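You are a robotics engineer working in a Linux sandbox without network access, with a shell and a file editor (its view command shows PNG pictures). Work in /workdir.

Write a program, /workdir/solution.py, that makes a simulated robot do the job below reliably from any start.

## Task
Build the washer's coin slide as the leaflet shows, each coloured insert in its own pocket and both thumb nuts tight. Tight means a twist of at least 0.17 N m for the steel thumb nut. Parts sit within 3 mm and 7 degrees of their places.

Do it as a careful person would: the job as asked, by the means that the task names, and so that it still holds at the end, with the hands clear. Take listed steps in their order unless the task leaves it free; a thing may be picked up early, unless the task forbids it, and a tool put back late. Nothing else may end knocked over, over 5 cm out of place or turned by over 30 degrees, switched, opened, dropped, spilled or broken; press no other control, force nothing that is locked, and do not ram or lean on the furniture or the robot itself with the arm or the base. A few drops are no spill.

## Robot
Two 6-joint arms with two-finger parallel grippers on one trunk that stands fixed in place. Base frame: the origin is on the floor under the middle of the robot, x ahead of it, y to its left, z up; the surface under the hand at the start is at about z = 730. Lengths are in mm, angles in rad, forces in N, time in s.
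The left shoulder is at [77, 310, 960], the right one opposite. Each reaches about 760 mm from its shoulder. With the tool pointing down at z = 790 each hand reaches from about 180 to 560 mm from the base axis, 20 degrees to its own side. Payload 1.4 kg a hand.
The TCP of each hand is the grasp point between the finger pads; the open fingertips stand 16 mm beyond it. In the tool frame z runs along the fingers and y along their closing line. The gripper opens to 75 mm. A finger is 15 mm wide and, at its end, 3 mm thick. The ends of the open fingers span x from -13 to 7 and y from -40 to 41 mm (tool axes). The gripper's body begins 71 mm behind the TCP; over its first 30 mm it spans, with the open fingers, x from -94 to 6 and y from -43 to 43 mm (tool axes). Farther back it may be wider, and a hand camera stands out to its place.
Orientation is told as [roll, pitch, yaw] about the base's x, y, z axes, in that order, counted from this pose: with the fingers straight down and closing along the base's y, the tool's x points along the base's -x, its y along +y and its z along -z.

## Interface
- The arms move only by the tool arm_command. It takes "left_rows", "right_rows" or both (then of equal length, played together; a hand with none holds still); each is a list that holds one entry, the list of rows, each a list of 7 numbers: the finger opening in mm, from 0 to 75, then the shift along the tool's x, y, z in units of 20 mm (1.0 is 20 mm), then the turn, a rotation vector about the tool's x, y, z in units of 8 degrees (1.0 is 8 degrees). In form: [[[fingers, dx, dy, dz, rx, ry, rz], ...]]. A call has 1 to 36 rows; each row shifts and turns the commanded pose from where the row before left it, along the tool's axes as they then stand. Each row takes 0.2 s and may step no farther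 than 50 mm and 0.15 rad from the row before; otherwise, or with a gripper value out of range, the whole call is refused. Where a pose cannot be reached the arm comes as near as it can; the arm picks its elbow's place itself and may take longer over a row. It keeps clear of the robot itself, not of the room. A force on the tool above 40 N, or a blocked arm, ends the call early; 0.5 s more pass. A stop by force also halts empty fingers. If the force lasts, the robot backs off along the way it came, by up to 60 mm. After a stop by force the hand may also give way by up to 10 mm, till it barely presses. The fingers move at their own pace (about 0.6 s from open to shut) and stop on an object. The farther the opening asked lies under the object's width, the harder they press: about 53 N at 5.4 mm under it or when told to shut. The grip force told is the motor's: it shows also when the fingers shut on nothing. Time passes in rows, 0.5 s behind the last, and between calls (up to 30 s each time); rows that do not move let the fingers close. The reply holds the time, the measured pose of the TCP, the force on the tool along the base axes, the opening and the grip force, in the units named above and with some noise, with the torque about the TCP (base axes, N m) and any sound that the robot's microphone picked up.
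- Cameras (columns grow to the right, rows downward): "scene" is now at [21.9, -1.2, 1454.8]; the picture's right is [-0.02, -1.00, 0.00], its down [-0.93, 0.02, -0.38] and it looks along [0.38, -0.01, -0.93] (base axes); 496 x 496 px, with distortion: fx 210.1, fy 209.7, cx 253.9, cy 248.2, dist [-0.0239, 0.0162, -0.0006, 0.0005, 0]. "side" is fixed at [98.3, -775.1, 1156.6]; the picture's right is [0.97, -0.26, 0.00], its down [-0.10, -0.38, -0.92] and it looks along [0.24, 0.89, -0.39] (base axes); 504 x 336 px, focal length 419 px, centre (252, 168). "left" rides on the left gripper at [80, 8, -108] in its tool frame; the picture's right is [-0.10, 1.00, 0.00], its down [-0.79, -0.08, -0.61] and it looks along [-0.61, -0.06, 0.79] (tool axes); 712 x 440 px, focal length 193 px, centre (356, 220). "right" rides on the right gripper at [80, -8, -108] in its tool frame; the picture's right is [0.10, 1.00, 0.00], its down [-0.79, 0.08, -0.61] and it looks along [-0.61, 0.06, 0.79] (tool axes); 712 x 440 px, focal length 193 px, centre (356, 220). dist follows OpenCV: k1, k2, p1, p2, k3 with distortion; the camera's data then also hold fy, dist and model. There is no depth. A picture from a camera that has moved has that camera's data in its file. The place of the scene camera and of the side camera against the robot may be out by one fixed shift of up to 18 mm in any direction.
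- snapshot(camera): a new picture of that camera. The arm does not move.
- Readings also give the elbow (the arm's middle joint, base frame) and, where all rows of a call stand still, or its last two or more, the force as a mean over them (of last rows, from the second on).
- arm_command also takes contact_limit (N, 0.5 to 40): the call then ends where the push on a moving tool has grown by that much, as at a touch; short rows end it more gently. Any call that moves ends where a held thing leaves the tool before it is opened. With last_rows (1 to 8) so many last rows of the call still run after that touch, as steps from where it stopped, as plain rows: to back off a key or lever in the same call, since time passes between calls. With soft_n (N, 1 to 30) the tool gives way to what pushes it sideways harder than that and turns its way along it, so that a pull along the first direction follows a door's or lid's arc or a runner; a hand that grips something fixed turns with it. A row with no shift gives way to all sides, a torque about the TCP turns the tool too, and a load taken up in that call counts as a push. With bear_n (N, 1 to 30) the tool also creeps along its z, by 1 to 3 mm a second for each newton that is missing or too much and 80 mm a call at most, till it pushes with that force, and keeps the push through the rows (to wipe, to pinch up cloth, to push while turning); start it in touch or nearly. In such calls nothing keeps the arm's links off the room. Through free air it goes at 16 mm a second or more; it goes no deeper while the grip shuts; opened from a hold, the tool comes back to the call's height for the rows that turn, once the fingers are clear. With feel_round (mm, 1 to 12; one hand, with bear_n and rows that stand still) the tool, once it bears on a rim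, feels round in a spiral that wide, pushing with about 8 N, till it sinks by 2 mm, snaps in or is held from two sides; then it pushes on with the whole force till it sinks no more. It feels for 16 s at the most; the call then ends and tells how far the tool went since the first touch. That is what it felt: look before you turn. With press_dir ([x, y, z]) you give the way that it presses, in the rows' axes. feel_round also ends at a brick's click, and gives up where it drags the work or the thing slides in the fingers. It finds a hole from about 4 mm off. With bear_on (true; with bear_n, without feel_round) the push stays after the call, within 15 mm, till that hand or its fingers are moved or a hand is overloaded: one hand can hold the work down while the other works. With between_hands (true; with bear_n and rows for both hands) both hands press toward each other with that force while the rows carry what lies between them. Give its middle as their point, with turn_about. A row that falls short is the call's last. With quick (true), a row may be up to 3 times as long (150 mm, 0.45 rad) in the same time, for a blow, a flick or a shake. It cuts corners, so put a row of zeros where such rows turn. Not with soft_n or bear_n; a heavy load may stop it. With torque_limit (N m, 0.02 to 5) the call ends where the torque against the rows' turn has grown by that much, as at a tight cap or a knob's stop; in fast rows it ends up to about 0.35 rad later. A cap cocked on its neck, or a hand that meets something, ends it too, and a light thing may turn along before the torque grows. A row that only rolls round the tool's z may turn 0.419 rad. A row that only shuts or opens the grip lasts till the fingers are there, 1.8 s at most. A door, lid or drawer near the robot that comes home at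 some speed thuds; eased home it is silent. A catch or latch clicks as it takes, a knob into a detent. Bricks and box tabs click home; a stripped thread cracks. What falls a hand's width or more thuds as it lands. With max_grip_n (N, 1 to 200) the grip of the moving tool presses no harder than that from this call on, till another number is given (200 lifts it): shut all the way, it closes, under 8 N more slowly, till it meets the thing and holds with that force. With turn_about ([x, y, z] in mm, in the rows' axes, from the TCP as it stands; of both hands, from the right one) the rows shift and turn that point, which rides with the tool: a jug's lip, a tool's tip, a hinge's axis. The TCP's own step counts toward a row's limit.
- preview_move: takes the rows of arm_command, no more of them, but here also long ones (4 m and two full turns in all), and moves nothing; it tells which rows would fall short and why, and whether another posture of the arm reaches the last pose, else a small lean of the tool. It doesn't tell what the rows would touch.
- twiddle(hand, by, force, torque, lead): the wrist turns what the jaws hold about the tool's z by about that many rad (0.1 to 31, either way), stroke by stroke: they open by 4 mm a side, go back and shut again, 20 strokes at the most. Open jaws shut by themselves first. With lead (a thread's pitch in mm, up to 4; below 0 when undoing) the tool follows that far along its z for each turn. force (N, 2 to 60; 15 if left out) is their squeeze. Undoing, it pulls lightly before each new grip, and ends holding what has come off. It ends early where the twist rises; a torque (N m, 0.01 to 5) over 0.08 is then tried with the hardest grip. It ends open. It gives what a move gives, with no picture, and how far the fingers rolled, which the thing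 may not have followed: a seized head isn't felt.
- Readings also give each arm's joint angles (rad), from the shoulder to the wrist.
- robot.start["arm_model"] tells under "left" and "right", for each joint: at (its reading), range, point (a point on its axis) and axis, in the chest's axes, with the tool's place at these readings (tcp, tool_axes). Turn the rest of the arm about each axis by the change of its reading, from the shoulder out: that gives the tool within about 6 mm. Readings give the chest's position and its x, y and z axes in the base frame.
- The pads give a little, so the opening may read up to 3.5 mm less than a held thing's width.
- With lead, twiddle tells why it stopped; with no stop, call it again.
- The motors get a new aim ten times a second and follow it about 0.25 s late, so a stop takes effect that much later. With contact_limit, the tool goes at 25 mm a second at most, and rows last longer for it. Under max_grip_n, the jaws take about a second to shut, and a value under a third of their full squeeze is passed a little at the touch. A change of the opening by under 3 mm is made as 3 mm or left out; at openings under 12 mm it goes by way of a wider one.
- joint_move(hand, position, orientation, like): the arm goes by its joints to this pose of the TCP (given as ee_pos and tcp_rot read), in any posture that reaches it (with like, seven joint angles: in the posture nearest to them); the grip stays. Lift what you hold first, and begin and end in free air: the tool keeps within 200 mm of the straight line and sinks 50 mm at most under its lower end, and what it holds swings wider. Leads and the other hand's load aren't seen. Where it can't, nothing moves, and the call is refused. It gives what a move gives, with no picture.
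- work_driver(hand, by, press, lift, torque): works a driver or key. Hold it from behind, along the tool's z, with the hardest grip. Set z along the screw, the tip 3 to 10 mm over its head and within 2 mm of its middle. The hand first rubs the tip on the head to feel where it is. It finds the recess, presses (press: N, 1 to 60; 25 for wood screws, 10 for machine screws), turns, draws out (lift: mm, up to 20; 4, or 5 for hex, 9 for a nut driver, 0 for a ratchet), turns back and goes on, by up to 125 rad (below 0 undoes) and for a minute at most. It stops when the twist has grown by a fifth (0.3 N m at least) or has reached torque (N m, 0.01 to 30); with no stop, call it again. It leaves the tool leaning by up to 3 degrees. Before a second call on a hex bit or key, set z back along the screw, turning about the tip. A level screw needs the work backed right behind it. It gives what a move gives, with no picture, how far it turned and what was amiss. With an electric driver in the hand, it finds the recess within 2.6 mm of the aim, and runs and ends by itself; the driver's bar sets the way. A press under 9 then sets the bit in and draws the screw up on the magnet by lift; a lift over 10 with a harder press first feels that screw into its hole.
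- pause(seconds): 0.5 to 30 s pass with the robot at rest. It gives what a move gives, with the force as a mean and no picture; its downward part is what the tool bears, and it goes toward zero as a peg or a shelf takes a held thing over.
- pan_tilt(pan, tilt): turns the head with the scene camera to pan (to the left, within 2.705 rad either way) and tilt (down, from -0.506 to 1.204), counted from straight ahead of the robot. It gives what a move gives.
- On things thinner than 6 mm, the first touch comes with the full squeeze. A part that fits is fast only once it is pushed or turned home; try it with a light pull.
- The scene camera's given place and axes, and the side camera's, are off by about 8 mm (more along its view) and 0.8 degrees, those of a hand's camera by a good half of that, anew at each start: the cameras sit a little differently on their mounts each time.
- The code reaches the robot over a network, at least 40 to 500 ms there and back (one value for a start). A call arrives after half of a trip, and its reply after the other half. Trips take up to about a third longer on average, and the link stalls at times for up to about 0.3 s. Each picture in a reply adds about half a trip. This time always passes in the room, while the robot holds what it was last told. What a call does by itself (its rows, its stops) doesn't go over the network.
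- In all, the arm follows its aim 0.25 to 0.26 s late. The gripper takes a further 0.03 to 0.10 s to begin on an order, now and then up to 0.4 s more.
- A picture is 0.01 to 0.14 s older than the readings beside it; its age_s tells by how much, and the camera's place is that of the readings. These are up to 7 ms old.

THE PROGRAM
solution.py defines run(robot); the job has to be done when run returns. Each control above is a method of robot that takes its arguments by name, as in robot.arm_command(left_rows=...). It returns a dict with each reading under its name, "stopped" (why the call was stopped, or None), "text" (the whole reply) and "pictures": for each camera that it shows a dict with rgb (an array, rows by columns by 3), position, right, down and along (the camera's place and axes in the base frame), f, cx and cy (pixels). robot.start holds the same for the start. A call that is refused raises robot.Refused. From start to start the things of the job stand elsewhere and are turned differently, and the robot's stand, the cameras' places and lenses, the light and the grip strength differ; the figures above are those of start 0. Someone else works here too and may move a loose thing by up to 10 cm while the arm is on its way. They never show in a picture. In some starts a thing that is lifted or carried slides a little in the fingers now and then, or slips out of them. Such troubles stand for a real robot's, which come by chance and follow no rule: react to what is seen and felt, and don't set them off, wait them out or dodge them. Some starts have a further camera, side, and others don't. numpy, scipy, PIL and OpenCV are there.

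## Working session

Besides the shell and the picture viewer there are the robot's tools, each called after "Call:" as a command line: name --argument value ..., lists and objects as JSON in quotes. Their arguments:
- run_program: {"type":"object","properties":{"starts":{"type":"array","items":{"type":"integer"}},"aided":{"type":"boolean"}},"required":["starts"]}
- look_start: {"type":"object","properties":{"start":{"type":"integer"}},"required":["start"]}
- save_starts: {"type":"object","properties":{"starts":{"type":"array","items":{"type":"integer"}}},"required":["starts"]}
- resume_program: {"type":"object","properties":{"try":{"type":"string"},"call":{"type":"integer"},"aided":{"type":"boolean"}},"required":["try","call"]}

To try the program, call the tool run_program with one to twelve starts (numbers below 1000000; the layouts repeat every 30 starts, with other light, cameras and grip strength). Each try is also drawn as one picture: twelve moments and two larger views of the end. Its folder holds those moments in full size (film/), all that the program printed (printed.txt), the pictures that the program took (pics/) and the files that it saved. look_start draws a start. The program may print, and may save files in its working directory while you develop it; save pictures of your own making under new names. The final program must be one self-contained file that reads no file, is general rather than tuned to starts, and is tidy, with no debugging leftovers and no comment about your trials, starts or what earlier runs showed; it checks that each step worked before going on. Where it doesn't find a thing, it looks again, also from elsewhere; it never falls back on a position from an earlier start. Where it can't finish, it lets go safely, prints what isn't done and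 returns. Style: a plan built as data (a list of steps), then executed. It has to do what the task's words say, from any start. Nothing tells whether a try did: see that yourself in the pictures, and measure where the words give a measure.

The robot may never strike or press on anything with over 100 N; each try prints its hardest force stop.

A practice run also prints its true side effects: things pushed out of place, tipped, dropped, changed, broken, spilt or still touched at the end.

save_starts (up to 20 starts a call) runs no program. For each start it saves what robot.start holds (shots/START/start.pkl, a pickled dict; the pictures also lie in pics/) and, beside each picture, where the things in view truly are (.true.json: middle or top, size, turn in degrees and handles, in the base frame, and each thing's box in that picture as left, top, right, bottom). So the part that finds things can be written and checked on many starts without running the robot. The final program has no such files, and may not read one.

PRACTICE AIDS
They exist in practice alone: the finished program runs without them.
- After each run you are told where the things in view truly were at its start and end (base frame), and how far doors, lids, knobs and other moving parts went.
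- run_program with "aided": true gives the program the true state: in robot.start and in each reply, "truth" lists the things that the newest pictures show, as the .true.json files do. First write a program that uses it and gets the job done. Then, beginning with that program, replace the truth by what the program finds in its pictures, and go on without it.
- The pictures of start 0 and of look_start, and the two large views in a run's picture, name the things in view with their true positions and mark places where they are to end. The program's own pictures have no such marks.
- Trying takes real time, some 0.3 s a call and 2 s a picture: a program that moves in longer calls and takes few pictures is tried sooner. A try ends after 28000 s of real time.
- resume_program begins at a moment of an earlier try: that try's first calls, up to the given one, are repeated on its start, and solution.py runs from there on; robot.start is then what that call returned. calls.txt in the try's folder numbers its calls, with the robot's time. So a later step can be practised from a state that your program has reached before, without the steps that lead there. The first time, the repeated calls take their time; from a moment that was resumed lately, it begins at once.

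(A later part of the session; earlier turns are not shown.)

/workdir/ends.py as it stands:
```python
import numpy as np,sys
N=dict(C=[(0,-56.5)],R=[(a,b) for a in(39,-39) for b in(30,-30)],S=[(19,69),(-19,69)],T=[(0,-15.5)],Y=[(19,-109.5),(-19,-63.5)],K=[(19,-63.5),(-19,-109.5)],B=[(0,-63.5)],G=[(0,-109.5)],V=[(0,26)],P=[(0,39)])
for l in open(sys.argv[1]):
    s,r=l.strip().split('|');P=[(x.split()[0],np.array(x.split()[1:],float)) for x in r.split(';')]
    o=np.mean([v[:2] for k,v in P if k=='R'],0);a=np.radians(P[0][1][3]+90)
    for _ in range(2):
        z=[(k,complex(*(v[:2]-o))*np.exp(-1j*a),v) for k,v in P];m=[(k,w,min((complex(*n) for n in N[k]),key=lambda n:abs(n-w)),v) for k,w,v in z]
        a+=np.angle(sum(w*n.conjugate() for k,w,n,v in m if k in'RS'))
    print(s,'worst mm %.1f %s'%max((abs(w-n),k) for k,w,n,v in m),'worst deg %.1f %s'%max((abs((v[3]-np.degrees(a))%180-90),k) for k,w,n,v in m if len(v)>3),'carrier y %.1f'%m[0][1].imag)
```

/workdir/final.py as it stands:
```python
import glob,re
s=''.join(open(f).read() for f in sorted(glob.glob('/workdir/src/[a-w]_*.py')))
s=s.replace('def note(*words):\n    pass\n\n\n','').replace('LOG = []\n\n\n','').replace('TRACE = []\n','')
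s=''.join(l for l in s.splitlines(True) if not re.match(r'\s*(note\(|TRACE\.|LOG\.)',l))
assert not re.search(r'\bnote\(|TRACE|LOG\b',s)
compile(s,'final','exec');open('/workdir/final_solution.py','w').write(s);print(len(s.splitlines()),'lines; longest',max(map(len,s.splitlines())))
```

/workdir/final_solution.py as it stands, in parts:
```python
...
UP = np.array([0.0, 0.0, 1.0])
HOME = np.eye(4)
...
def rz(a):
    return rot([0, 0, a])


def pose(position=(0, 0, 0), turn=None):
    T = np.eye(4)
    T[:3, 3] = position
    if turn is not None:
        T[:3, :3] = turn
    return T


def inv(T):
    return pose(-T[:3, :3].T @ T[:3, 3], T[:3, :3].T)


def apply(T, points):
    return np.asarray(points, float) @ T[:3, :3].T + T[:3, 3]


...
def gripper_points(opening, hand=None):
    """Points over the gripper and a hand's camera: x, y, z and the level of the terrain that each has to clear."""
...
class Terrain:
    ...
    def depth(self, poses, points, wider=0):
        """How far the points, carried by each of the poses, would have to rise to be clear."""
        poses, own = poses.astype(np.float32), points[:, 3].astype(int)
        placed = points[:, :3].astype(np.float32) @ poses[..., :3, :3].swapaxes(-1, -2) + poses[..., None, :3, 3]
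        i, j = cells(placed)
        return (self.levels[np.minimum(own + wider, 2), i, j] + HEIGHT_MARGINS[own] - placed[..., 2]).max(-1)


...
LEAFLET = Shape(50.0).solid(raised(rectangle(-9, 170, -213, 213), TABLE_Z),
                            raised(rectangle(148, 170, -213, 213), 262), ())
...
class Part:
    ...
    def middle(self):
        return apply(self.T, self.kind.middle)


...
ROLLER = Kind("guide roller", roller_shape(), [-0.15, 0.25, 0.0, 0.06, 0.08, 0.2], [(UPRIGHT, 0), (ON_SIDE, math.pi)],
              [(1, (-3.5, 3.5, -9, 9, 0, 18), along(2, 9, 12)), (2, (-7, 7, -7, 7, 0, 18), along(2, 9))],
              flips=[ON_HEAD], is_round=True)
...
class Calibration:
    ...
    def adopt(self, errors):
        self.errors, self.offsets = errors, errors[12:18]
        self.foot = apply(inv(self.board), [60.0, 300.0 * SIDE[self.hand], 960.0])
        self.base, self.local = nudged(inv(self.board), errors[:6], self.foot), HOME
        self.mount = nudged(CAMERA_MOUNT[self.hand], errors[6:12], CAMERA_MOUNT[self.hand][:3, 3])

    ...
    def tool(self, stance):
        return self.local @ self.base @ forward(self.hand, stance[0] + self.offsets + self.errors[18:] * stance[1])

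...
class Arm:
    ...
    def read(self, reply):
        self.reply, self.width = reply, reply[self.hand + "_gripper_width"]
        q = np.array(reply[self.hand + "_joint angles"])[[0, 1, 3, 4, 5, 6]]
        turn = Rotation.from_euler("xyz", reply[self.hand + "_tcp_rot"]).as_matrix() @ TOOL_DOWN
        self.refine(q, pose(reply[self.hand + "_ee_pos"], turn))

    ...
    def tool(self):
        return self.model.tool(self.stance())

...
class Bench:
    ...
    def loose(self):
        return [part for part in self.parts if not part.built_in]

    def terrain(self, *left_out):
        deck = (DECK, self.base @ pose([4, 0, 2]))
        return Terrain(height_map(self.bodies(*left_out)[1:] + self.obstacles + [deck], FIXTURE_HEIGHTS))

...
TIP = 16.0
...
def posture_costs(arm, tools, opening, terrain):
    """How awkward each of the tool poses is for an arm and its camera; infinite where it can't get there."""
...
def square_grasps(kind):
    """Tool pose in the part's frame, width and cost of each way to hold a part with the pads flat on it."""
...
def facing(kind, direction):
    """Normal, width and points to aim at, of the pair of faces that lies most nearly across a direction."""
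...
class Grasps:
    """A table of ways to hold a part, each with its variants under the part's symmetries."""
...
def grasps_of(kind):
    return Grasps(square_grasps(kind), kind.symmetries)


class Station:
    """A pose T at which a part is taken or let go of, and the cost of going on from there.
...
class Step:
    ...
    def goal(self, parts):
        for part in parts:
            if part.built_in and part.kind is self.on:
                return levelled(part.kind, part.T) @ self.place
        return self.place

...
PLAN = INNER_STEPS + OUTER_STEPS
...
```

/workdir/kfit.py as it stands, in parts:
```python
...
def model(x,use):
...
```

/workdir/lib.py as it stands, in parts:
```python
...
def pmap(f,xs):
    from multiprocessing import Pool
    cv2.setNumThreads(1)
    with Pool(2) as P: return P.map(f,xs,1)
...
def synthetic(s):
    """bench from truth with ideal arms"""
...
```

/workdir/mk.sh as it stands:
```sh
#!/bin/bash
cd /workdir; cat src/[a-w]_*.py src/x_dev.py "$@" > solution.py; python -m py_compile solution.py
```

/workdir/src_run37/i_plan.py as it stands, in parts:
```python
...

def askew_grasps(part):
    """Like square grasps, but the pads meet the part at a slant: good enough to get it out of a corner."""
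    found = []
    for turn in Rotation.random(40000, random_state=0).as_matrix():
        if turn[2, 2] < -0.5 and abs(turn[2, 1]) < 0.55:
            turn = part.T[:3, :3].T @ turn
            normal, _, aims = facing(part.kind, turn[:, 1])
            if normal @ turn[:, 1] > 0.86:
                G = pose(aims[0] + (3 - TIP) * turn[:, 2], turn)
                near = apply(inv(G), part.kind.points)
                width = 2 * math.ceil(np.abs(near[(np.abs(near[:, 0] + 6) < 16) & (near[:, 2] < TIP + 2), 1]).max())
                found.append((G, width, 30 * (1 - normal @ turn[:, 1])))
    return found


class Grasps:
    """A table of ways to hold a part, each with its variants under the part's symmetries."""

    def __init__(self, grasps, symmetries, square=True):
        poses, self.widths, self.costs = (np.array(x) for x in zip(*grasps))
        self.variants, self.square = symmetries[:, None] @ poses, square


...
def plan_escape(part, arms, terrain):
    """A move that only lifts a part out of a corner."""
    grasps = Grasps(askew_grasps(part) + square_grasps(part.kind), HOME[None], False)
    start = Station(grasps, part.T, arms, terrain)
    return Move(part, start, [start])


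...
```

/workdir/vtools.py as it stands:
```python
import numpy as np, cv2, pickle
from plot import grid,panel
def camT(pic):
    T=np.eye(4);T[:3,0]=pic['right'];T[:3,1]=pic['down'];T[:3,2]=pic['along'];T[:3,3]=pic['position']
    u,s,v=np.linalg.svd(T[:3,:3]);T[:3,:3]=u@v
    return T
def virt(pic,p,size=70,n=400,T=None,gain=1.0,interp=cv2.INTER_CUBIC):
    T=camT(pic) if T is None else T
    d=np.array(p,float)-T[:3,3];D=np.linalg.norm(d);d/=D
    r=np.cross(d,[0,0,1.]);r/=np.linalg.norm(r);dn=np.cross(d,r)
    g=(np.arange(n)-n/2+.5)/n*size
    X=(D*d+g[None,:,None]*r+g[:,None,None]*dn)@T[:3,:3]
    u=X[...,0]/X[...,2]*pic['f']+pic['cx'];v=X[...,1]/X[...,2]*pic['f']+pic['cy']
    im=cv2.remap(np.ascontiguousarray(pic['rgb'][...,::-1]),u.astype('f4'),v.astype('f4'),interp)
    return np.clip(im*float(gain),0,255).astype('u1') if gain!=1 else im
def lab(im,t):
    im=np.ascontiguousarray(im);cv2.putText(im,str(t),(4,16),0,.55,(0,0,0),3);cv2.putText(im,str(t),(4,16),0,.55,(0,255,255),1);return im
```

```bash
cd /workdir && cat > b3.py <<'E'
from lib import *
def wide_grasps(part):
    found = []
    for k,turn in enumerate(Rotation.random(40000, random_state=0).as_matrix()):
        if turn[2, 2] < -0.25 and abs(turn[2, 1]) < 0.55:
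            turn = part.T[:3, :3].T @ turn
            normal, _, aims = facing(part.kind, turn[:, 1])
            if normal @ turn[:, 1] > 0.86:
              for rise in (0,4):
                G = pose(aims[0] + rise*part.T[2,:3] + (3 - TIP) * turn[:, 2], turn)
                near = apply(inv(G), part.kind.points)
                width = 2 * math.ceil(np.abs(near[(np.abs(near[:, 0] + 6) < 16) & (near[:, 2] < TIP + 2), 1]).max())
                found.append((G, width, 30 * (1 - normal @ turn[:, 1])+rise/2))
    return found
L={3:(153,-7),22:(155,-90),13:(176,-14),4:(157,-98)};W={3:(104,18),22:(105,-131),13:(85,1),4:(109,-16)}
def job(s):
    rng=np.random.default_rng(s);b=synthetic(s);b.obstacles=[(LEAFLET,pose([*L[s],0]))]
    f={3:'028_start33',22:'024_start22',13:'028_start43',4:'030_start4'}[s]
    try: b.obstacles=[(LEAFLET,pickle.load(open(f'runs/{f}/log.pkl','rb'))['obstacles'][0])]
    except Exception as e: print(e)
    q=min(b.parts,key=lambda p:np.linalg.norm(p.middle()[:2]-W[s]));out=[]
    G=[Grasps(g(q)+square_grasps(q.kind),HOME[None],False) for g in(askew_grasps,wide_grasps)]
    for k,step in enumerate(PLAN[:14]):
        if k in((0,1,3) if q.kind is ROLLER else (0,8,13)):
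            terr=b.terrain(q);row=[[],[],[]];t=time.time()
            for seed in range(5):
                for a in b.arms:
                    e=np.zeros(24);e[12:18]=np.random.default_rng(seed+10*(a.hand=='left')).normal(0,[.01,.015,.015,.04,.04,.03]);a.model.adopt(e)
                for r,g,T in zip(row,[grasps_of(q.kind)]+G,[q.T]*3):
                    st=Station(g,T,b.arms,terr);c=st.costs+g.costs;r.append('%.1f(%d)'%(c.min(),np.isfinite(c).sum()))
            out.append('%d step %d square %s | askew %s | wide %s  %.0fs'%(s,k,*map(' '.join,row),time.time()-t))
        c=[p for p in b.loose() if p.kind is step.kind and p is not q]
        if not c: break
        c[0].T=step.goal(b.parts);c[0].built_in=step
    print(*out,sep='\n',flush=True)
pmap(job,[13,3,22,4])
E
OMP_NUM_THREADS=1 OPENBLAS_NUM_THREADS=1 timeout 560 python b3.py
```

```text
13 step 0 square 4.9(4) 5.1(4) 5.0(5) 5.0(4) 4.9(4) | askew inf(0) inf(0) inf(0) inf(0) inf(0) | wide 5.5(2) 5.6(2) 5.6(2) 5.6(2) 5.5(2)  1s
13 step 1 square inf(0) inf(0) 5.8(1) inf(0) inf(0) | askew inf(0) inf(0) inf(0) inf(0) inf(0) | wide 7.3(1) 7.3(1) 7.2(1) 7.3(1) 7.4(1)  0s
13 step 3 square inf(0) inf(0) inf(0) inf(0) inf(0) | askew inf(0) inf(0) inf(0) inf(0) inf(0) | wide 7.3(1) 7.3(1) 7.2(1) 7.3(1) 7.4(1)  0s
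3 step 0 square inf(0) inf(0) inf(0) inf(0) inf(0) | askew 2.0(96) 2.0(97) 2.0(96) 2.0(97) 2.0(95) | wide 2.0(229) 2.0(229) 2.0(228) 2.0(229) 2.0(228)  1s
3 step 8 square inf(0) inf(0) inf(0) inf(0) inf(0) | askew 1.9(100) 2.0(101) 1.9(100) 2.0(101) 1.9(98) | wide 1.9(234) 2.0(234) 1.9(233) 2.0(234) 1.9(231)  1s
3 step 13 square inf(0) inf(0) inf(0) inf(0) inf(0) | askew 1.9(96) 2.0(97) 1.9(96) 2.0(97) 1.9(94) | wide 1.9(224) 2.0(224) 1.9(223) 2.0(224) 1.9(221)  1s
22 step 0 square inf(0) inf(0) inf(0) inf(0) inf(0) | askew 3.9(30) 3.9(30) 3.9(32) 3.9(30) 4.1(30) | wide 3.9(69) 3.9(69) 3.9(72) 3.9(69) 4.1(69)  1s
22 step 8 square inf(0) inf(0) inf(0) inf(0) inf(0) | askew 4.5(19) 4.4(19) 4.4(20) 4.4(19) 4.6(19) | wide 4.5(50) 4.4(50) 4.4(52) 4.4(50) 4.6(50)  0s
22 step 13 square inf(0) inf(0) inf(0) inf(0) inf(0) | askew 4.5(18) 4.4(18) 4.4(19) 4.4(18) 4.6(18) | wide 4.5(51) 4.4(51) 4.4(53) 4.4(51) 4.6(51)  0s
4 step 0 square 9.1(5) 9.1(5) 9.1(5) 9.1(5) 9.1(5) | askew 2.4(4) 2.6(4) 2.5(4) 2.6(4) 2.4(4) | wide 2.4(22) 2.6(21) 2.5(21) 2.6(21) 2.4(22)  1s
4 step 1 square 9.1(5) 9.1(5) 9.1(5) 9.1(5) 9.1(5) | askew 2.4(4) 2.6(4) 2.5(4) 2.6(4) 2.4(4) | wide 2.4(21) 2.6(20) 2.5(20) 2.6(20) 2.4(21)  0s
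4 step 3 square 9.1(5) 9.1(5) 9.1(5) 9.1(5) 9.1(5) | askew 2.4(3) 2.6(3) 2.5(3) 2.6(3) 2.4(3) | wide 2.4(19) 2.6(18) 2.5(18) 2.6(18) 2.4(19)  0s
```

```bash
cd /workdir && cat > b4.py <<'E'
from lib import *
def wide_grasps(part):
    found = []
    for turn in Rotation.random(40000, random_state=0).as_matrix():
        if turn[2, 2] < -0.25 and abs(turn[2, 1]) < 0.55:
            turn = part.T[:3, :3].T @ turn
            normal, _, aims = facing(part.kind, turn[:, 1])
            if normal @ turn[:, 1] > 0.86:
              for rise in (0,4):
                G = pose(aims[0] + rise*part.T[2,:3] + (3 - TIP) * turn[:, 2], turn)
                near = apply(inv(G), part.kind.points)
                width = 2 * math.ceil(np.abs(near[(np.abs(near[:, 0] + 6) < 16) & (near[:, 2] < TIP + 2), 1]).max())
                found.append((G, width, 30 * (1 - normal @ turn[:, 1])+rise/2))
    return found
def job(stage):
    global SIDE_MARGINS
    b=synthetic(13);b.obstacles=[(LEAFLET,pickle.load(open(f'runs/028_start43/log.pkl','rb'))['obstacles'][0])]
    q=min(b.parts,key=lambda p:np.linalg.norm(p.middle()[:2]-(85,1)));T0=q.T.copy();out=[]
    for step,p in zip(PLAN[:stage],[p for p in b.parts if p.kind is ROLLER and p is not q]): p.T=step.place;p.built_in=step
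    for seed in range(10):
        rng=np.random.default_rng(seed);q.T=pose(T0[:3,3]+np.r_[rng.normal(0,1,2),0],rz(rng.uniform(0,6)))
        for a in b.arms:
            e=np.zeros(24);e[12:18]=rng.normal(0,[.01,.015,.015,.04,.04,.03]);e[:3]=rng.normal(0,4,3);a.model.adopt(e)
        row=[]
        for m in((1,4,10),(1,2,5)):
            SIDE_MARGINS=m;terr=b.terrain(q)
            for g in(grasps_of(ROLLER),Grasps(wide_grasps(q),HOME[None],False)):
                st=Station(g,q.T,b.arms,terr);c=st.costs+g.costs;a,k=np.unravel_index(c.argmin(),c.shape);T=st.tool(a,k)
                row.append('%.1f(%d)%s%s'%(c.min(),np.isfinite(c).sum(),'LR'[a],T[:3,2].round(1)))
        out.append('stage %d %s '%(stage,q.T[:2,3].round(1))+' '.join(row))
    print(*out,sep='\n',flush=True)
pmap(job,[0,3])
E
OMP_NUM_THREADS=1 OPENBLAS_NUM_THREADS=1 timeout 560 python b4.py; awk '/^211 MOVE/{f=1} f; /^251 MOVE/{exit}' runs/028_start43/notes.txt | grep -v track | cut -c1-130
```

```text
stage 0 [85.5  0.7] 3.8(3)R[ 0.4  0.6 -0.7] 6.0(3)L[ 0.5 -0.7 -0.6] 3.8(3)R[ 0.4  0.6 -0.7] 6.0(3)L[ 0.5 -0.7 -0.6]
stage 0 [85.7  1.7] 3.8(5)L[ 0.5 -0.7 -0.6] 4.9(3)R[ 0.7  0.1 -0.7] 3.8(5)L[ 0.5 -0.7 -0.6] 4.9(3)R[ 0.7  0.1 -0.7]
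stage 0 [85.6  0.3] inf(0)L[0. 0. 1.] 7.4(1)R[ 0.5  0.4 -0.8] inf(0)L[0. 0. 1.] 7.4(1)R[ 0.5  0.4 -0.8]
stage 0 [87.4 -1.7] 5.4(1)R[ 0.3  0.6 -0.7] 3.1(7)R[ 0.4  0.6 -0.7] 5.4(1)R[ 0.3  0.6 -0.7] 3.1(7)R[ 0.4  0.6 -0.7]
stage 0 [84.7  0.7] 4.7(4)L[ 0.5 -0.6 -0.6] 7.5(1)R[ 0.5  0.4 -0.8] 4.7(4)L[ 0.5 -0.6 -0.6] 7.5(1)R[ 0.5  0.4 -0.8]
stage 0 [84.6 -0.5] inf(0)L[0. 0. 1.] 7.5(1)R[ 0.5  0.4 -0.8] inf(0)L[0. 0. 1.] 7.5(1)R[ 0.5  0.4 -0.8]
stage 0 [86.4  2.6] 4.3(4)L[ 0.5 -0.6 -0.6] 4.4(3)R[ 0.7  0.1 -0.7] 4.3(4)L[ 0.5 -0.6 -0.6] 4.4(3)R[ 0.7  0.1 -0.7]
stage 0 [85.4  1.2] inf(0)L[0. 0. 1.] 5.8(1)L[ 0.5 -0.7 -0.6] inf(0)L[0. 0. 1.] 5.8(1)L[ 0.5 -0.7 -0.6]
stage 0 [83.7 -0.5] inf(0)L[0. 0. 1.] 7.4(1)R[ 0.5  0.4 -0.8] inf(0)L[0. 0. 1.] 7.4(1)R[ 0.5  0.4 -0.8]
stage 0 [84.6  1.1] inf(0)L[0. 0. 1.] 7.2(1)R[ 0.5  0.4 -0.8] inf(0)L[0. 0. 1.] 7.2(1)R[ 0.5  0.4 -0.8]
stage 3 [85.5  0.7] inf(0)L[0. 0. 1.] 7.0(1)R[ 0.5  0.4 -0.8] inf(0)L[0. 0. 1.] 7.0(1)R[ 0.5  0.4 -0.8]
stage 3 [85.7  1.7] inf(0)L[0. 0. 1.] 7.7(1)R[ 0.5  0.4 -0.8] inf(0)L[0. 0. 1.] 7.7(1)R[ 0.5  0.4 -0.8]
stage 3 [85.6  0.3] inf(0)L[0. 0. 1.] 7.4(1)R[ 0.5  0.4 -0.8] inf(0)L[0. 0. 1.] 7.4(1)R[ 0.5  0.4 -0.8]
stage 3 [87.4 -1.7] inf(0)L[0. 0. 1.] 3.1(3)R[ 0.4  0.6 -0.7] inf(0)L[0. 0. 1.] 3.1(3)R[ 0.4  0.6 -0.7]
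stage 3 [84.7  0.7] inf(0)L[0. 0. 1.] 7.5(1)R[ 0.5  0.4 -0.8] inf(0)L[0. 0. 1.] 7.5(1)R[ 0.5  0.4 -0.8]
stage 3 [84.6 -0.5] inf(0)L[0. 0. 1.] 7.5(1)R[ 0.5  0.4 -0.8] inf(0)L[0. 0. 1.] 7.5(1)R[ 0.5  0.4 -0.8]
stage 3 [86.4  2.6] inf(0)L[0. 0. 1.] 7.2(1)R[ 0.5  0.4 -0.8] inf(0)L[0. 0. 1.] 7.2(1)R[ 0.5  0.4 -0.8]
stage 3 [85.4  1.2] inf(0)L[0. 0. 1.] inf(0)L[ 0.7 -0.2 -0.7] inf(0)L[0. 0. 1.] inf(0)L[ 0.7 -0.2 -0.7]
stage 3 [83.7 -0.5] inf(0)L[0. 0. 1.] 7.4(1)R[ 0.5  0.4 -0.8] inf(0)L[0. 0. 1.] 7.4(1)R[ 0.5  0.4 -0.8]
stage 3 [84.6  1.1] inf(0)L[0. 0. 1.] 7.2(1)R[ 0.5  0.4 -0.8] inf(0)L[0. 0. 1.] 7.2(1)R[ 0.5  0.4 -0.8]
211 MOVE guide roller left [84 2 9] False False 9.29 20 [-0.77 -0.05 -0.64] [-0.77 -0.05 -0.64]
214 refit guide roller 0.00 [0.00 0.00 0.00] #87(0.47) T[1 -1 -0.0] tilt0
214 MISHAP the guide roller is not there
225 inspect guide roller 0.54 0.56 lead 90.05 [-0.06 0.27 0.00] [0.00 -0.00 1.00] [0.00 0.00 1.00] #89(0.57) #90(0.58) #91(0.58) #
225 MOVE guide roller right [84 2 9] True True 6.39 18.00 [-0.80 -0.00 -0.61] [-0.79 0.00 -0.61]
228 refit guide roller 0.55 [-0.29 1.00 0.24] #93(0.56) T[1 -2 -0.3] tilt0
228 over [-1.7 -0.6 0.6|0.1 1.3 -0.8]
234 refit guide roller 0.47 [0.33 0.34 -0.11] #94(0.43) T[1 -3 -0.1] tilt0
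234 at [0.1 0.5 -0.1|0.3 0.2 0.1]
235 width 17.00 18.00 31.70
236 closed 0.00 [0.00 0.00 0.00] [0.00 0.00 0.00] #95(0.43) T[1 -3 -0.1] tilt0
237 lifted [-0.0 0.3 -3.9|0.0 0.1 0.0]
239 hold 0.30 #96(0.54) T[-0 -2 -1.3] tilt1
239 arrive [-3.4 0.0 -2.4|-0.9 0.8 1.5]
241 hold 0.26 #97(0.50) T[-0 -1 -0.5] tilt1
241 hover [-1.3 -1.2 -5.6|-0.3 0.3 -0.1]
244 hold 0.37 #98(0.49) T[-1 -1 0.4] tilt2
244 SLID [-0.3 -0.1 -1.2|0.0 -0.1 -0.0]
244 hover [0.3 -0.1 1.4|0.2 0.0 -0.2]
246 hold 0.00 #99(0.45) T[-1 -2 0.1] tilt1
246 down [1.4 0.3 -5.1|-0.2 -0.4 0.1] [-0.25 -0.16 0.00]
248 hold 0.00 #100(0.40) T[-0 -1 0.7] tilt1
248 seated [-1.3 -0.4 -1.3|-0.1 0.5 0.2]
251 refit guide roller 0.28 [0.26 0.15 0.07] #101(0.44) T[0 -1 -0.1] tilt0
251 placed [0.3 0.2 0.1|-0.1 -0.0 0.0]
251 TIME guide roller 641 55 446
251 MOVE guide roller right [-143 122 9] True True 1.18 18.00 [-0.61 -0.00 -0.79] [-0.61 0.00 -0.79]
```

```bash
cd /workdir && cat > b5.py <<'E'
from lib import *
b=synthetic(13);b.obstacles=[(LEAFLET,pickle.load(open(f'runs/028_start43/log.pkl','rb'))['obstacles'][0])]
q=min(b.parts,key=lambda p:np.linalg.norm(p.middle()[:2]-(85,1)))
R=Rotation.random(300000,random_state=1).as_matrix();R=R[(R[:,2,2]<-.25)&(abs(R[:,2,1])<.5)]
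for stage in(0,3):
  for step,p in zip(PLAN[:stage],[p for p in b.parts if p.kind is ROLLER and p is not q]): p.T=step.place;p.built_in=step
  terr=b.terrain(q)
  for a in b.arms:
    for z,depth in((9,3),(13,3),(13,0),(15,3)):
        T=np.tile(HOME,(len(R),1,1));T[:,:3,:3]=R;T[:,:3,3]=q.T[:3,3]+z*UP+(depth-TIP)*R[:,:,2]
        c=posture_costs(a,T,26,terr);T=T[np.isfinite(c)];c=c[np.isfinite(c)]
        d=np.max([terr.depth(T,gripper_points(w)) for w in(19,25)],0);sl=abs(T[:,2,1])
        print(stage,a.hand,z,depth,'reachable',len(T),'min tilt %.0f'%np.degrees(np.arccos(-T[:,2,2].min())),'clear',[(int(((d<e)&(sl<.2)).sum()),int((d<e).sum())) for e in(-2,0,2,4)])
        if (z,depth)==(13,3):
            for k in np.argsort(d+8*sl)[:4]:
                P=gripper_points(25);e=[terr.depth(T[k][None],P[i:i+1])[0] for i in range(len(P))];i=np.argmax(e)
                print('      z',T[k,:3,2],'y',T[k,:3,1],'posture %.1f depth %.1f'%(c[k],d[k]),'pt',P[i],apply(T[k],P[i,:3]).round())
E
timeout 560 python b5.py
```

```text
0 left 9 3 reachable 420 min tilt 34 clear [(0, 0), (0, 0), (0, 0), (0, 2)]
0 left 13 3 reachable 517 min tilt 34 clear [(0, 0), (0, 2), (0, 6), (0, 6)]
      z [ 0.6  -0.38 -0.7 ] y [ 0.1   0.91 -0.41] posture 2.2 depth -0.2 pt [ 6.4 15.2 16.   0. ] [84. 12.  1.]
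      z [ 0.62 -0.38 -0.69] y [ 0.1   0.9  -0.42] posture 1.3 depth 0.0 pt [ 6.4 15.2 16.   0. ] [84. 12.  1.]
      z [ 0.62 -0.34 -0.71] y [ 0.01  0.91 -0.42] posture 1.8 depth -0.0 pt [ 6.4 15.2 16.   0. ] [82. 12.  1.]
      z [ 0.6 -0.4 -0.7] y [ 0.06  0.89 -0.45] posture 1.9 depth 0.4 pt [ 6.4 15.2 16.   0. ] [83. 12.  0.]
0 left 13 0 reachable 656 min tilt 32 clear [(5, 5), (5, 5), (6, 6), (8, 12)]
0 left 15 3 reachable 560 min tilt 34 clear [(1, 3), (1, 7), (1, 7), (8, 15)]
0 right 9 3 reachable 1461 min tilt 24 clear [(0, 0), (0, 0), (4, 5), (6, 40)]
0 right 13 3 reachable 1649 min tilt 24 clear [(6, 9), (8, 47), (18, 90), (41, 146)]
      z [ 0.34  0.62 -0.7 ] y [-0.8   0.58  0.12] posture 2.0 depth -3.7 pt [  6.4 -15.2  16.    0. ] [96. -9.  5.]
      z [ 0.34  0.66 -0.67] y [-0.82  0.55  0.13] posture 2.2 depth -3.6 pt [  6.4 -15.2  16.    0. ] [96. -9.  4.]
      z [ 0.55  0.31 -0.77] y [-0.31  0.94  0.16] posture 1.0 depth -3.5 pt [  6.4 -15.2  16.    0. ] [ 87. -13.   4.]
      z [ 0.35  0.62 -0.7 ] y [-0.78  0.61  0.15] posture 2.1 depth -3.4 pt [  6.4 -15.2  16.    0. ] [ 95. -10.   4.]
0 right 13 0 reachable 1853 min tilt 24 clear [(14, 60), (27, 101), (46, 163), (65, 231)]
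0 right 15 3 reachable 1737 min tilt 24 clear [(9, 48), (19, 92), (42, 147), (67, 220)]
3 left 9 3 reachable 420 min tilt 34 clear [(0, 0), (0, 0), (0, 0), (0, 2)]
3 left 13 3 reachable 517 min tilt 34 clear [(0, 0), (0, 2), (0, 4), (0, 4)]
      z [ 0.6  -0.38 -0.7 ] y [ 0.1   0.91 -0.41] posture 2.2 depth -0.2 pt [ 6.4 15.2 16.   0. ] [84. 12.  1.]
      z [ 0.62 -0.38 -0.69] y [ 0.1   0.9  -0.42] posture 1.3 depth 0.0 pt [ 6.4 15.2 16.   0. ] [84. 12.  1.]
      z [ 0.62 -0.34 -0.71] y [ 0.01  0.91 -0.42] posture 1.8 depth -0.0 pt [ 6.4 15.2 16.   0. ] [82. 12.  1.]
      z [ 0.6 -0.4 -0.7] y [ 0.06  0.89 -0.45] posture 1.9 depth 0.4 pt [ 6.4 15.2 16.   0. ] [83. 12.  0.]
3 left 13 0 reachable 656 min tilt 32 clear [(0, 0), (0, 0), (1, 1), (2, 4)]
3 left 15 3 reachable 560 min tilt 34 clear [(0, 2), (0, 4), (0, 4), (6, 10)]
3 right 9 3 reachable 1461 min tilt 24 clear [(0, 0), (0, 0), (3, 4), (4, 34)]
3 right 13 3 reachable 1649 min tilt 24 clear [(5, 8), (6, 38), (12, 72), (33, 107)]
      z [ 0.34  0.62 -0.7 ] y [-0.8   0.58  0.12] posture 2.0 depth -3.7 pt [  6.4 -15.2  16.    0. ] [96. -9.  5.]
      z [ 0.34  0.66 -0.67] y [-0.82  0.55  0.13] posture 2.2 depth -3.6 pt [  6.4 -15.2  16.    0. ] [96. -9.  4.]
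      z [ 0.55  0.31 -0.77] y [-0.31  0.94  0.16] posture 1.0 depth -3.5 pt [  6.4 -15.2  16.    0. ] [ 87. -13.   4.]
      z [ 0.35  0.62 -0.7 ] y [-0.78  0.61  0.15] posture 2.1 depth -3.4 pt [  6.4 -15.2  16.    0. ] [ 95. -10.   4.]
3 right 13 0 reachable 1853 min tilt 24 clear [(8, 42), (16, 63), (34, 107), (53, 182)]
3 right 15 3 reachable 1737 min tilt 24 clear [(6, 38), (12, 73), (33, 109), (57, 170)]
```

```bash
cd /workdir && python - <<'E'
f='src/i_plan.py';s=open(f).read()
old=s[s.index("def askew_grasps(part):"):s.index("class Grasps:")]
new='''def askew_grasps(part):
    """Like square grasps, but more of them, at a slant or higher up: good enough to get a part out of a corner."""
    kind, up, found = part.kind, part.T[2, :3], []
    turns, top = Rotation.random(300000, random_state=0).as_matrix(), (kind.points @ up).max()
    for turn in part.T[:3, :3].T @ turns[(turns[:, 2, 2] < -0.5) & (np.abs(turns[:, 2, 1]) < 0.55)]:
        normal, _, aims = facing(kind, turn[:, 1])
        if normal @ turn[:, 1] > 0.86:
            place = aims[0] + (3 - TIP) * turn[:, 2]
            near = (kind.points - place) @ turn
            width = 2 * math.ceil(np.abs(near[(np.abs(near[:, 0] + 6) < 16) & (near[:, 2] < TIP + 2), 1]).max())
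            for rise in {0, min(max(top - 5 - aims[0] @ up, 0), 4)}:
                found.append((pose(place + rise * up, turn), width, 30 * (1 - normal @ turn[:, 1]) + 0.4 * rise))
    return found


'''
open(f,'w').write(s.replace(old,new))
E
cat > b6.py <<'E'
from lib import *
import resource
W={3:(104,18),22:(105,-131),13:(85,1),4:(109,-16)}
def job(x):
    s,stage,n=x;b=synthetic(s);f={3:'028_start33',22:'024_start22',13:'028_start43',4:'030_start4'}[s]
    b.obstacles=[(LEAFLET,pickle.load(open(f'runs/{f}/log.pkl','rb'))['obstacles'][0])]
    q=min(b.parts,key=lambda p:np.linalg.norm(p.middle()[:2]-W[s]));T0=q.T.copy();out=[]
    for step in PLAN[:stage]:
        p=[p for p in b.loose() if p.kind is step.kind and p is not q][0];p.T=step.goal(b.parts);p.built_in=step
    for seed in range(n):
        rng=np.random.default_rng(seed);q.T=pose(np.r_[rng.normal(0,1,2),0])@T0
        for a in b.arms:
            e=np.zeros(24);e[12:18]=rng.normal(0,[.01,.015,.015,.04,.04,.03]);e[:3]=rng.normal(0,4,3);a.model.adopt(e)
        t=time.time();m=plan_escape(q,b.arms,b.terrain(q));T=q.T@m.grasp
        out.append('%d stage %d %s cost %.1f %s w %d gaps %s z %s y %s x %s tip %.1f %.0fs'%(s,stage,q.T[:2,3].round(1),m.cost,m.arm.hand,m.width,m.gaps[0],T[:3,2],T[:3,1],T[2,0].round(1),apply(T,TIP*UP)[2],time.time()-t))
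    print(*out,resource.getrusage(0).ru_maxrss//1024,sep='\n',flush=True)
pmap(job,[(13,3,10),(22,13,3),(3,8,3),(4,3,3)])
E
OMP_NUM_THREADS=1 OPENBLAS_NUM_THREADS=1 timeout 560 python b6.py
```

```text
22 stage 13 [ 105.  -131.6] cost 4.4 right w 20 gaps 6.5 z [ 0.63  0.49 -0.6 ] y [-0.66  0.75 -0.09] x -0.8 tip 17.2 2s
22 stage 13 [ 105.3 -130.6] cost 4.6 right w 20 gaps 6.5 z [ 0.63  0.49 -0.6 ] y [-0.66  0.75 -0.09] x -0.8 tip 17.2 2s
22 stage 13 [ 105.1 -132. ] cost 4.4 right w 14 gaps 6.5 z [ 0.54  0.61 -0.57] y [-0.84  0.45 -0.31] x -0.8 tip 17.3 2s
203
3 stage 8 [103.7  17.6] cost 2.4 left w 16 gaps 6.5 z [ 0.38 -0.71 -0.59] y [0.91 0.41 0.09] x -0.8 tip 17.2 2s
3 stage 8 [103.9  18.6] cost 2.3 left w 16 gaps 6.5 z [ 0.37 -0.71 -0.6 ] y [0.91 0.4  0.09] x -0.8 tip 17.2 2s
3 stage 8 [103.8  17.2] cost 2.3 left w 16 gaps 6.5 z [ 0.38 -0.71 -0.59] y [0.91 0.41 0.09] x -0.8 tip 17.2 2s
219
4 stage 3 [109.  -16.3] cost 3.7 left w 22 gaps 6.5 z [ 0.56 -0.39 -0.72] y [ 0.44  0.89 -0.14] x -0.7 tip 10.8 2s
4 stage 3 [109.3 -15.4] cost 3.7 left w 20 gaps 3.2 z [ 0.4  -0.69 -0.6 ] y [0.89 0.44 0.09] x -0.8 tip 11.2 2s
4 stage 3 [109.1 -16.7] cost 3.6 left w 22 gaps 6.5 z [ 0.56 -0.39 -0.72] y [ 0.44  0.89 -0.14] x -0.7 tip 10.8 2s
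238
13 stage 3 [85.5  0.7] cost 6.7 right w 20 gaps 3.2 z [ 0.36  0.62 -0.7 ] y [-0.83  0.56  0.07] x -0.7 tip 10.9 2s
13 stage 3 [85.7  1.7] cost 6.4 right w 20 gaps 3.2 z [ 0.65  0.1  -0.75] y [-0.05  1.    0.08] x -0.7 tip 10.7 2s
13 stage 3 [85.6  0.3] cost 6.5 right w 22 gaps 3.2 z [ 0.57  0.32 -0.76] y [-0.21  0.95  0.25] x -0.6 tip 10.7 2s
13 stage 3 [87.4 -1.7] cost 5.1 right w 20 gaps 3.2 z [ 0.39  0.61 -0.69] y [-0.82  0.57  0.04] x -0.7 tip 10.9 2s
13 stage 3 [84.7  0.7] cost 5.1 right w 20 gaps 3.2 z [ 0.65  0.1  -0.75] y [-0.05  1.    0.08] x -0.7 tip 10.7 2s
13 stage 3 [84.6 -0.5] cost 8.2 right w 24 gaps 3.2 z [ 0.55  0.39 -0.74] y [-0.25  0.92  0.3 ] x -0.6 tip 10.8 2s
13 stage 3 [86.4  2.6] cost 5.0 right w 20 gaps 3.2 z [ 0.65  0.1  -0.75] y [-0.05  1.    0.08] x -0.7 tip 10.7 2s
13 stage 3 [85.4  1.2] cost 7.5 right w 20 gaps 3.2 z [ 0.65  0.1  -0.75] y [-0.05  1.    0.08] x -0.7 tip 10.7 2s
13 stage 3 [83.7 -0.5] cost 6.8 right w 20 gaps 3.2 z [ 0.37  0.65 -0.67] y [-0.82  0.57  0.1 ] x -0.7 tip 11.0 2s
13 stage 3 [84.6  1.1] cost 5.3 right w 20 gaps 3.2 z [ 0.65  0.1  -0.75] y [-0.05  1.    0.08] x -0.7 tip 10.7 2s
224
```

```bash
cd /workdir && echo "STEPS=list(range(4));TIGHTEN=False;CAP=1200;MAXMIS=5" > steps4.py && ./mk.sh exp_a.py steps4.py
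```

```text
(no output)
```

Call:
run_program --starts '[103,43]' --aided true

```text
start 103: the program ran to its end; ended at 496 s after 255 calls; force stops 0; side effects: none; picture: runs/038_start103/film.png
truly, at the start (base frame, mm): coin carrier middle [343.0, -182.0, 760.0], turned -98.0 degrees; guide roller middle [652.0, -33.0, 749.0], turned 1.0 degrees; guide roller middle [661.0, 284.0, 739.0], turned 176.0 degrees; guide roller middle [389.0, 258.0, 749.0], turned 116.0 degrees; guide roller middle [434.0, 103.0, 749.0], turned -6.0 degrees; return spring middle [350.0, 51.0, 748.0], turned 4.0 degrees; return spring middle [459.0, 147.0, 748.0], turned 157.0 degrees; ratchet bar middle [478.0, -372.0, 750.0], turned 53.0 degrees; yellow coin insert middle [448.0, -314.0, 753.0], turned -112.0 degrees; black blank insert middle [536.0, -276.0, 753.0], turned -144.0 degrees; blue coin insert middle [628.0, -208.0, 753.0], turned -101.0 degrees; green coin insert middle [664.0, -159.0, 753.0], turned -58.0 degrees; black blank insert middle [556.0, -380.0, 753.0], turned -152.0 degrees; yellow coin insert middle [419.0, -369.0, 753.0], turned 5.0 degrees; chute cover middle [525.0, 280.0, 755.0], turned 46.0 degrees; price plate middle [425.0, -309.0, 761.0], turned -94.0 degrees
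truly, at the end (base frame, mm): coin carrier middle [343.0, -182.0, 760.0], turned -98.0 degrees; guide roller middle [532.0, 4.0, 769.0], turned -20.0 degrees; guide roller middle [528.0, -56.0, 769.0], turned -22.0 degrees; guide roller middle [609.0, -2.0, 769.0], turned 26.0 degrees; guide roller middle [605.0, -62.0, 769.0], turned -63.0 degrees; return spring middle [350.0, 51.0, 748.0], turned 4.0 degrees; return spring middle [459.0, 147.0, 748.0], turned 157.0 degrees; ratchet bar middle [478.0, -372.0, 750.0], turned 53.0 degrees; yellow coin insert middle [448.0, -314.0, 753.0], turned -112.0 degrees; black blank insert middle [536.0, -276.0, 753.0], turned -144.0 degrees; blue coin insert middle [628.0, -208.0, 753.0], turned -101.0 degrees; green coin insert middle [664.0, -159.0, 753.0], turned -58.0 degrees; black blank insert middle [556.0, -380.0, 753.0], turned -152.0 degrees; yellow coin insert middle [419.0, -369.0, 753.0], turned 5.0 degrees; chute cover middle [525.0, 280.0, 755.0], turned 46.0 degrees; price plate middle [425.0, -309.0, 761.0], turned -94.0 degrees
 184 s: the guide roller is in place
 267 s: the guide roller is in place
 351 s: the guide roller is in place
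 478 s: the guide roller is in place
Not done: coin carrier, ratchet bar, return spring, return spring, black insert, yellow insert, blue insert, green insert, yellow insert, black insert, chute cover, thumb nut, thumb nut, price plate
cpu 55 real 848 mishaps []

start 43: the program ran to its end; ended at 644 s after 382 calls; force stops 0; side effects: none; picture: runs/038_start43/film.png
truly, at the start (base frame, mm): coin carrier middle [343.0, -182.0, 760.0], turned -98.0 degrees; guide roller middle [652.0, -33.0, 749.0], turned 1.0 degrees; guide roller middle [661.0, 284.0, 739.0], turned 176.0 degrees; guide roller middle [389.0, 258.0, 749.0], turned 116.0 degrees; guide roller middle [434.0, 103.0, 749.0], turned -6.0 degrees; return spring middle [350.0, 51.0, 748.0], turned 4.0 degrees; return spring middle [459.0, 147.0, 748.0], turned 157.0 degrees; ratchet bar middle [478.0, -372.0, 750.0], turned 53.0 degrees; yellow coin insert middle [448.0, -314.0, 753.0], turned -112.0 degrees; black blank insert middle [536.0, -276.0, 753.0], turned -144.0 degrees; blue coin insert middle [628.0, -208.0, 753.0], turned -101.0 degrees; green coin insert middle [664.0, -159.0, 753.0], turned -58.0 degrees; black blank insert middle [556.0, -380.0, 753.0], turned -152.0 degrees; yellow coin insert middle [419.0, -369.0, 753.0], turned 5.0 degrees; chute cover middle [525.0, 280.0, 755.0], turned 46.0 degrees; price plate middle [425.0, -309.0, 761.0], turned -94.0 degrees
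truly, at the end (base frame, mm): coin carrier middle [342.0, -182.0, 760.0], turned -98.0 degrees; guide roller middle [531.0, 3.0, 769.0], turned -55.0 degrees; guide roller middle [395.0, -37.0, 749.0], turned -139.0 degrees; guide roller middle [609.0, -2.0, 769.0], turned 145.0 degrees; guide roller middle [604.0, -61.0, 769.0], turned -19.0 degrees; return spring middle [350.0, 51.0, 748.0], turned 4.0 degrees; return spring middle [459.0, 147.0, 748.0], turned 157.0 degrees; ratchet bar middle [478.0, -372.0, 750.0], turned 53.0 degrees; yellow coin insert middle [448.0, -314.0, 753.0], turned -112.0 degrees; black blank insert middle [536.0, -276.0, 753.0], turned -144.0 degrees; blue coin insert middle [628.0, -208.0, 753.0], turned -101.0 degrees; green coin insert middle [664.0, -159.0, 753.0], turned -58.0 degrees; black blank insert middle [556.0, -380.0, 753.0], turned -152.0 degrees; yellow coin insert middle [419.0, -369.0, 753.0], turned 5.0 degrees; chute cover middle [525.0, 280.0, 755.0], turned 46.0 degrees; price plate middle [425.0, -309.0, 761.0], turned -94.0 degrees
 196 s: the guide roller is in place
 364 s: the guide roller did not go in; trying again
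 512 s: the guide roller is in place
 558 s: the guide roller is in place
Stopped: dev cap
Not done: guide roller, coin carrier, ratchet bar, return spring, return spring, black insert, yellow insert, blue insert, green insert, yellow insert, black insert, chute cover, thumb nut, thumb nut, price plate
cpu 65 real 1353 mishaps ['212 MISHAP the guide roller did not go in']
```

```bash
cd /workdir; for r in 103 43; do echo == $r; grep -E "MOVE|MISHAP|REST|TIME|CAUGHT|SLID|placed" runs/038_start$r/notes.txt | cut -c1-120; done; awk '/TIME guide/{n++} n==1; /MISHAP/{exit}' runs/038_start43/notes.txt | grep -E "down|closed|width" -B1 | grep -vE "^--|track" | cut -c1-110 | head -50
```

```text
== 103
54 MOVE guide roller left [-200 273 9] True True 1.34 18.00 [-0.71 -0.00 -0.71] [-0.71 0.00 -0.71]
80 placed [0.6 0.2 0.3|0.1 -0.7 -0.0]
80 TIME guide roller 276 32 184
80 MOVE guide roller right [-143 122 9] True True 1.18 18.00 [-0.61 -0.00 -0.79] [-0.61 0.00 -0.79]
133 placed [0.5 -0.4 0.0|-0.3 -0.1 -0.0]
133 TIME guide roller 450 35 267
133 MOVE guide roller right [84 2 9] False False 6.09 20.00 [-0.68 0.07 -0.73] [-0.68 0.07 -0.73]
147 REST 0.33 [-86 -160 0]
149 SLID [0.5 -0.0 0.7|0.2 -0.9 -0.0]
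159 placed [0.3 -0.2 -0.1|-0.2 -0.3 -0.0]
159 MOVE guide roller left [-86 -160 9] True True 1.32 18.00 [-0.61 0.00 -0.79] [-0.61 -0.00 -0.79]
184 placed [0.2 -0.3 -0.3|-0.0 0.5 0.0]
184 TIME guide roller 608 41 351
192 MOVE guide roller left [71 319 -1] False True 8.14 18.00 [-0.13 0.26 -0.96] [-0.13 -0.00 -0.99]
216 placed [3.4 4.8 -0.6|0.5 0.7 -0.9]
225 MOVE guide roller right [-185 -1 9] True True 1.60 18.00 [0.50 -0.00 -0.87] [-0.87 -0.00 -0.50]
248 placed [0.0 -0.3 0.6|0.0 0.1 -0.0]
248 TIME guide roller 826 54 478
== 43
54 MOVE guide roller left [-200 273 9] True True 1.31 18.00 [-0.61 0.00 -0.79] [-0.61 -0.00 -0.79]
66 SLID [-0.5 0.5 -1.4|-0.4 -0.4 0.0]
93 placed [0.1 0.2 -0.2|-0.1 0.1 -0.0]
93 TIME guide roller 300 37 196
93 MOVE guide roller right [84 2 9] True True 6.09 18.00 [-0.79 -0.00 -0.61] [-0.79 0.00 -0.61]
112 SLID [1.0 1.0 0.4|0.2 -0.2 0.0]
166 SLID [1.0 1.0 1.1|0.2 -0.2 0.0]
212 MISHAP the guide roller did not go in
213 REST 0.26 [-202 -288 9]
224 placed [-8.1 2.9 0.1|0.3 -0.1 -2.0]
232 MOVE guide roller right [-143 122 9] True True 1.35 18.00 [-0.71 -0.00 -0.71] [-0.71 -0.00 -0.71]
311 placed [0.2 0.2 0.4|0.2 -0.4 -0.0]
311 TIME guide roller 1080 53 512
311 MOVE guide roller right [-213 -294 9] True True 2.01 18.00 [0.50 -0.00 -0.86] [-0.87 -0.00 -0.50]
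339 placed [-0.0 -0.2 -0.1|-0.2 -0.8 0.0]
339 TIME guide roller 1169 55 558
348 MOVE guide roller left [71 320 -1] False True 8.01 18.00 [-0.12 0.26 -0.96] [-0.13 -0.00 -0.99]
381 placed [-1.1 2.6 -1.4|-0.7 -0.7 1.2]
107 at [-0.1 0.4 -0.6|0.7 0.4 0.5]
108 width 17.00 18.00 30.50
109 closed 0.49 [0.06 -0.00 -0.03] [-0.00 0.00 -0.00] #47(0.49) T[1 -3 -0.3] tilt1
119 hold 0.34 #51(0.50) T[-1 -4 -0.7] tilt0
119 down [2.4 1.4 -1.3|0.5 -0.5 -0.2] [-0.26 -0.14 0.00] [0.00 0.00 0.00]
127 hold 0.34 #54(0.50) T[-1 -3 -0.1] tilt0
127 down [2.1 0.9 -0.9|0.1 -0.6 0.2] [-1.33 -0.76 0.00] [0.00 0.00 0.00]
133 hold 0.35 #57(0.51) T[-0 -3 0.3] tilt1
133 down [1.5 0.6 -0.3|-0.0 -0.5 0.3] [-2.27 -1.16 0.00] [0.00 0.00 0.00]
141 hold 0.33 #60(0.50) T[-0 -3 0.4] tilt0
141 down [1.5 0.6 -0.4|-0.0 -0.5 0.3] [-2.50 -1.44 0.00] [1.05 0.76 0.00]
147 hold 0.34 #63(0.50) T[-1 -4 0.1] tilt1
147 down [0.6 1.2 -0.1|0.2 -0.2 0.4] [-2.50 -1.37 0.00] [-0.40 1.24 0.00]
154 hold 0.30 #66(0.52) T[-1 -3 -0.3] tilt1
154 down [0.7 0.7 0.3|-0.2 -0.5 0.6] [-2.50 -1.36 0.00] [-1.30 0.00 0.00]
160 hold 0.34 #69(0.52) T[-1 -3 -0.1] tilt1
160 down [0.9 -1.3 1.1|-0.3 -0.2 -0.2] [-2.50 -1.67 -0.00] [-0.40 -1.24 0.00]
166 SLID [1.0 1.0 1.1|0.2 -0.2 0.0]
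166 down [2.2 -0.2 0.8|-0.1 -0.5 -0.2] [-2.50 -1.62 -0.00] [1.05 -0.76 0.00]
177 hold 0.36 #76(0.50) T[-2 -4 -0.0] tilt1
177 down [2.7 0.6 0.0|0.0 -0.7 0.0] [-2.50 -1.88 -0.00] [1.99 1.15 0.00]
185 hold 0.38 #79(0.50) T[-1 -5 0.7] tilt1
185 down [1.4 2.3 -0.6|0.6 -0.3 0.1] [-2.50 -1.64 -0.00] [0.00 2.30 0.00]
192 hold 0.32 #82(0.51) T[-2 -5 0.2] tilt0
192 down [-0.9 1.0 0.8|0.2 0.2 0.3] [-2.50 -1.62 0.00] [-1.99 1.15 0.00]
200 hold 0.37 #85(0.53) T[-2 -5 0.2] tilt1
200 down [-1.1 -0.9 0.8|-0.5 0.3 0.1] [-2.50 -1.55 -0.00] [-1.99 -1.15 0.00]
208 hold 0.34 #88(0.54) T[-2 -4 0.2] tilt0
208 down [1.2 -2.1 0.8|-0.5 -0.1 -0.8] [-2.50 -1.66 -0.00] [-0.00 -2.30 0.00]
212 hold 0.33 #90(0.51) T[-2 -4 0.2] tilt0
212 down [3.0 -1.4 0.8|-0.3 -0.5 -0.8] [-2.50 -1.73 -0.00] [1.99 -1.15 0.00]
```

```bash
cd /workdir && cat > ends37.txt <<'E'
100|C 538 41 777 -91;R 578 67 769;R 501 68 769;R 578 128 769;R 501 129 769;S 559 166 768 -91;S 522 168 768 -91;T 538 82 773 89;Y 557 -12 776 -91;K 557 34 776 88;B 538 34 776 90;G 538 -11 776 89;K 519 -11 776 -90;Y 520 34 776 89;V 539 123 799 -91;P 540 137 817 -91
101|C 520 23 777 -88;R 556 111 769;R 481 48 769;R 478 108 769;R 559 51 769;S 496 147 768 -88;S 535 149 768 -88;T 518 64 773 92;Y 541 -30 776 92;K 539 17 776 91;B 520 15 776 92;G 522 -30 776 -88;K 503 -31 776 -88;Y 501 16 776 92;V 517 104 799 -88;P 517 117 817 -88
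102|C 393 19 777 -91;R 431 46 769;R 354 106 769;R 432 105 769;R 354 46 769;S 413 143 768 -91;S 375 144 768 -91;Y 374 13 776 89;K 373 -34 776 -91;B 393 13 776 -91;G 392 -34 776 89;K 412 12 776 89;Y 411 -34 776 -91;V 393 102 799 -91;P 394 115 817 -91
104|C 527 40 777 -90;R 567 66 769;R 489 68 769;R 567 126 769;R 489 127 769;S 548 165 768 89;S 510 166 768 -91;T 527 82 773 89;Y 546 -13 776 -91;K 508 -13 776 89;B 528 33 776 90;G 527 -12 776 -90;K 546 32 776 -90;Y 509 34 776 90;V 527 122 799 -91;P 528 135 817 -90
105|C 459 31 777 -91;R 499 57 769;R 423 119 769;R 500 117 769;R 421 59 769;S 481 157 768 -91;S 443 157 768 -91;T 460 73 773 89;Y 440 25 776 -91;K 438 -22 776 89;B 459 25 776 -91;G 459 -21 776 -91;K 478 23 776 -91;Y 477 -22 776 -92;V 461 114 799 -91;P 462 127 817 -91
E
python ends.py ends37.txt
```

```text
100 worst mm 1.4 T worst deg 1.3 K carrier y -57.0
101 worst mm 1.6 B worst deg 1.5 K carrier y -56.5
102 worst mm 1.5 S worst deg 0.2 Y carrier y -56.7
104 worst mm 1.6 V worst deg 0.8 Y carrier y -56.8
105 worst mm 1.7 K worst deg 0.8 Y carrier y -57.0
```

```bash
cd /workdir && python final.py && cp final_solution.py solution.py && cp solution.py solution_run39.py && rm -rf src_run39 && cp -r src src_run39 && python -m py_compile solution.py && diff solution_run37.py solution.py | grep -c '^[<>]'; grep -cE "note\(|pickle|truth|open\(" solution.py
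```

```text
2561 lines; longest 120
22
0
```

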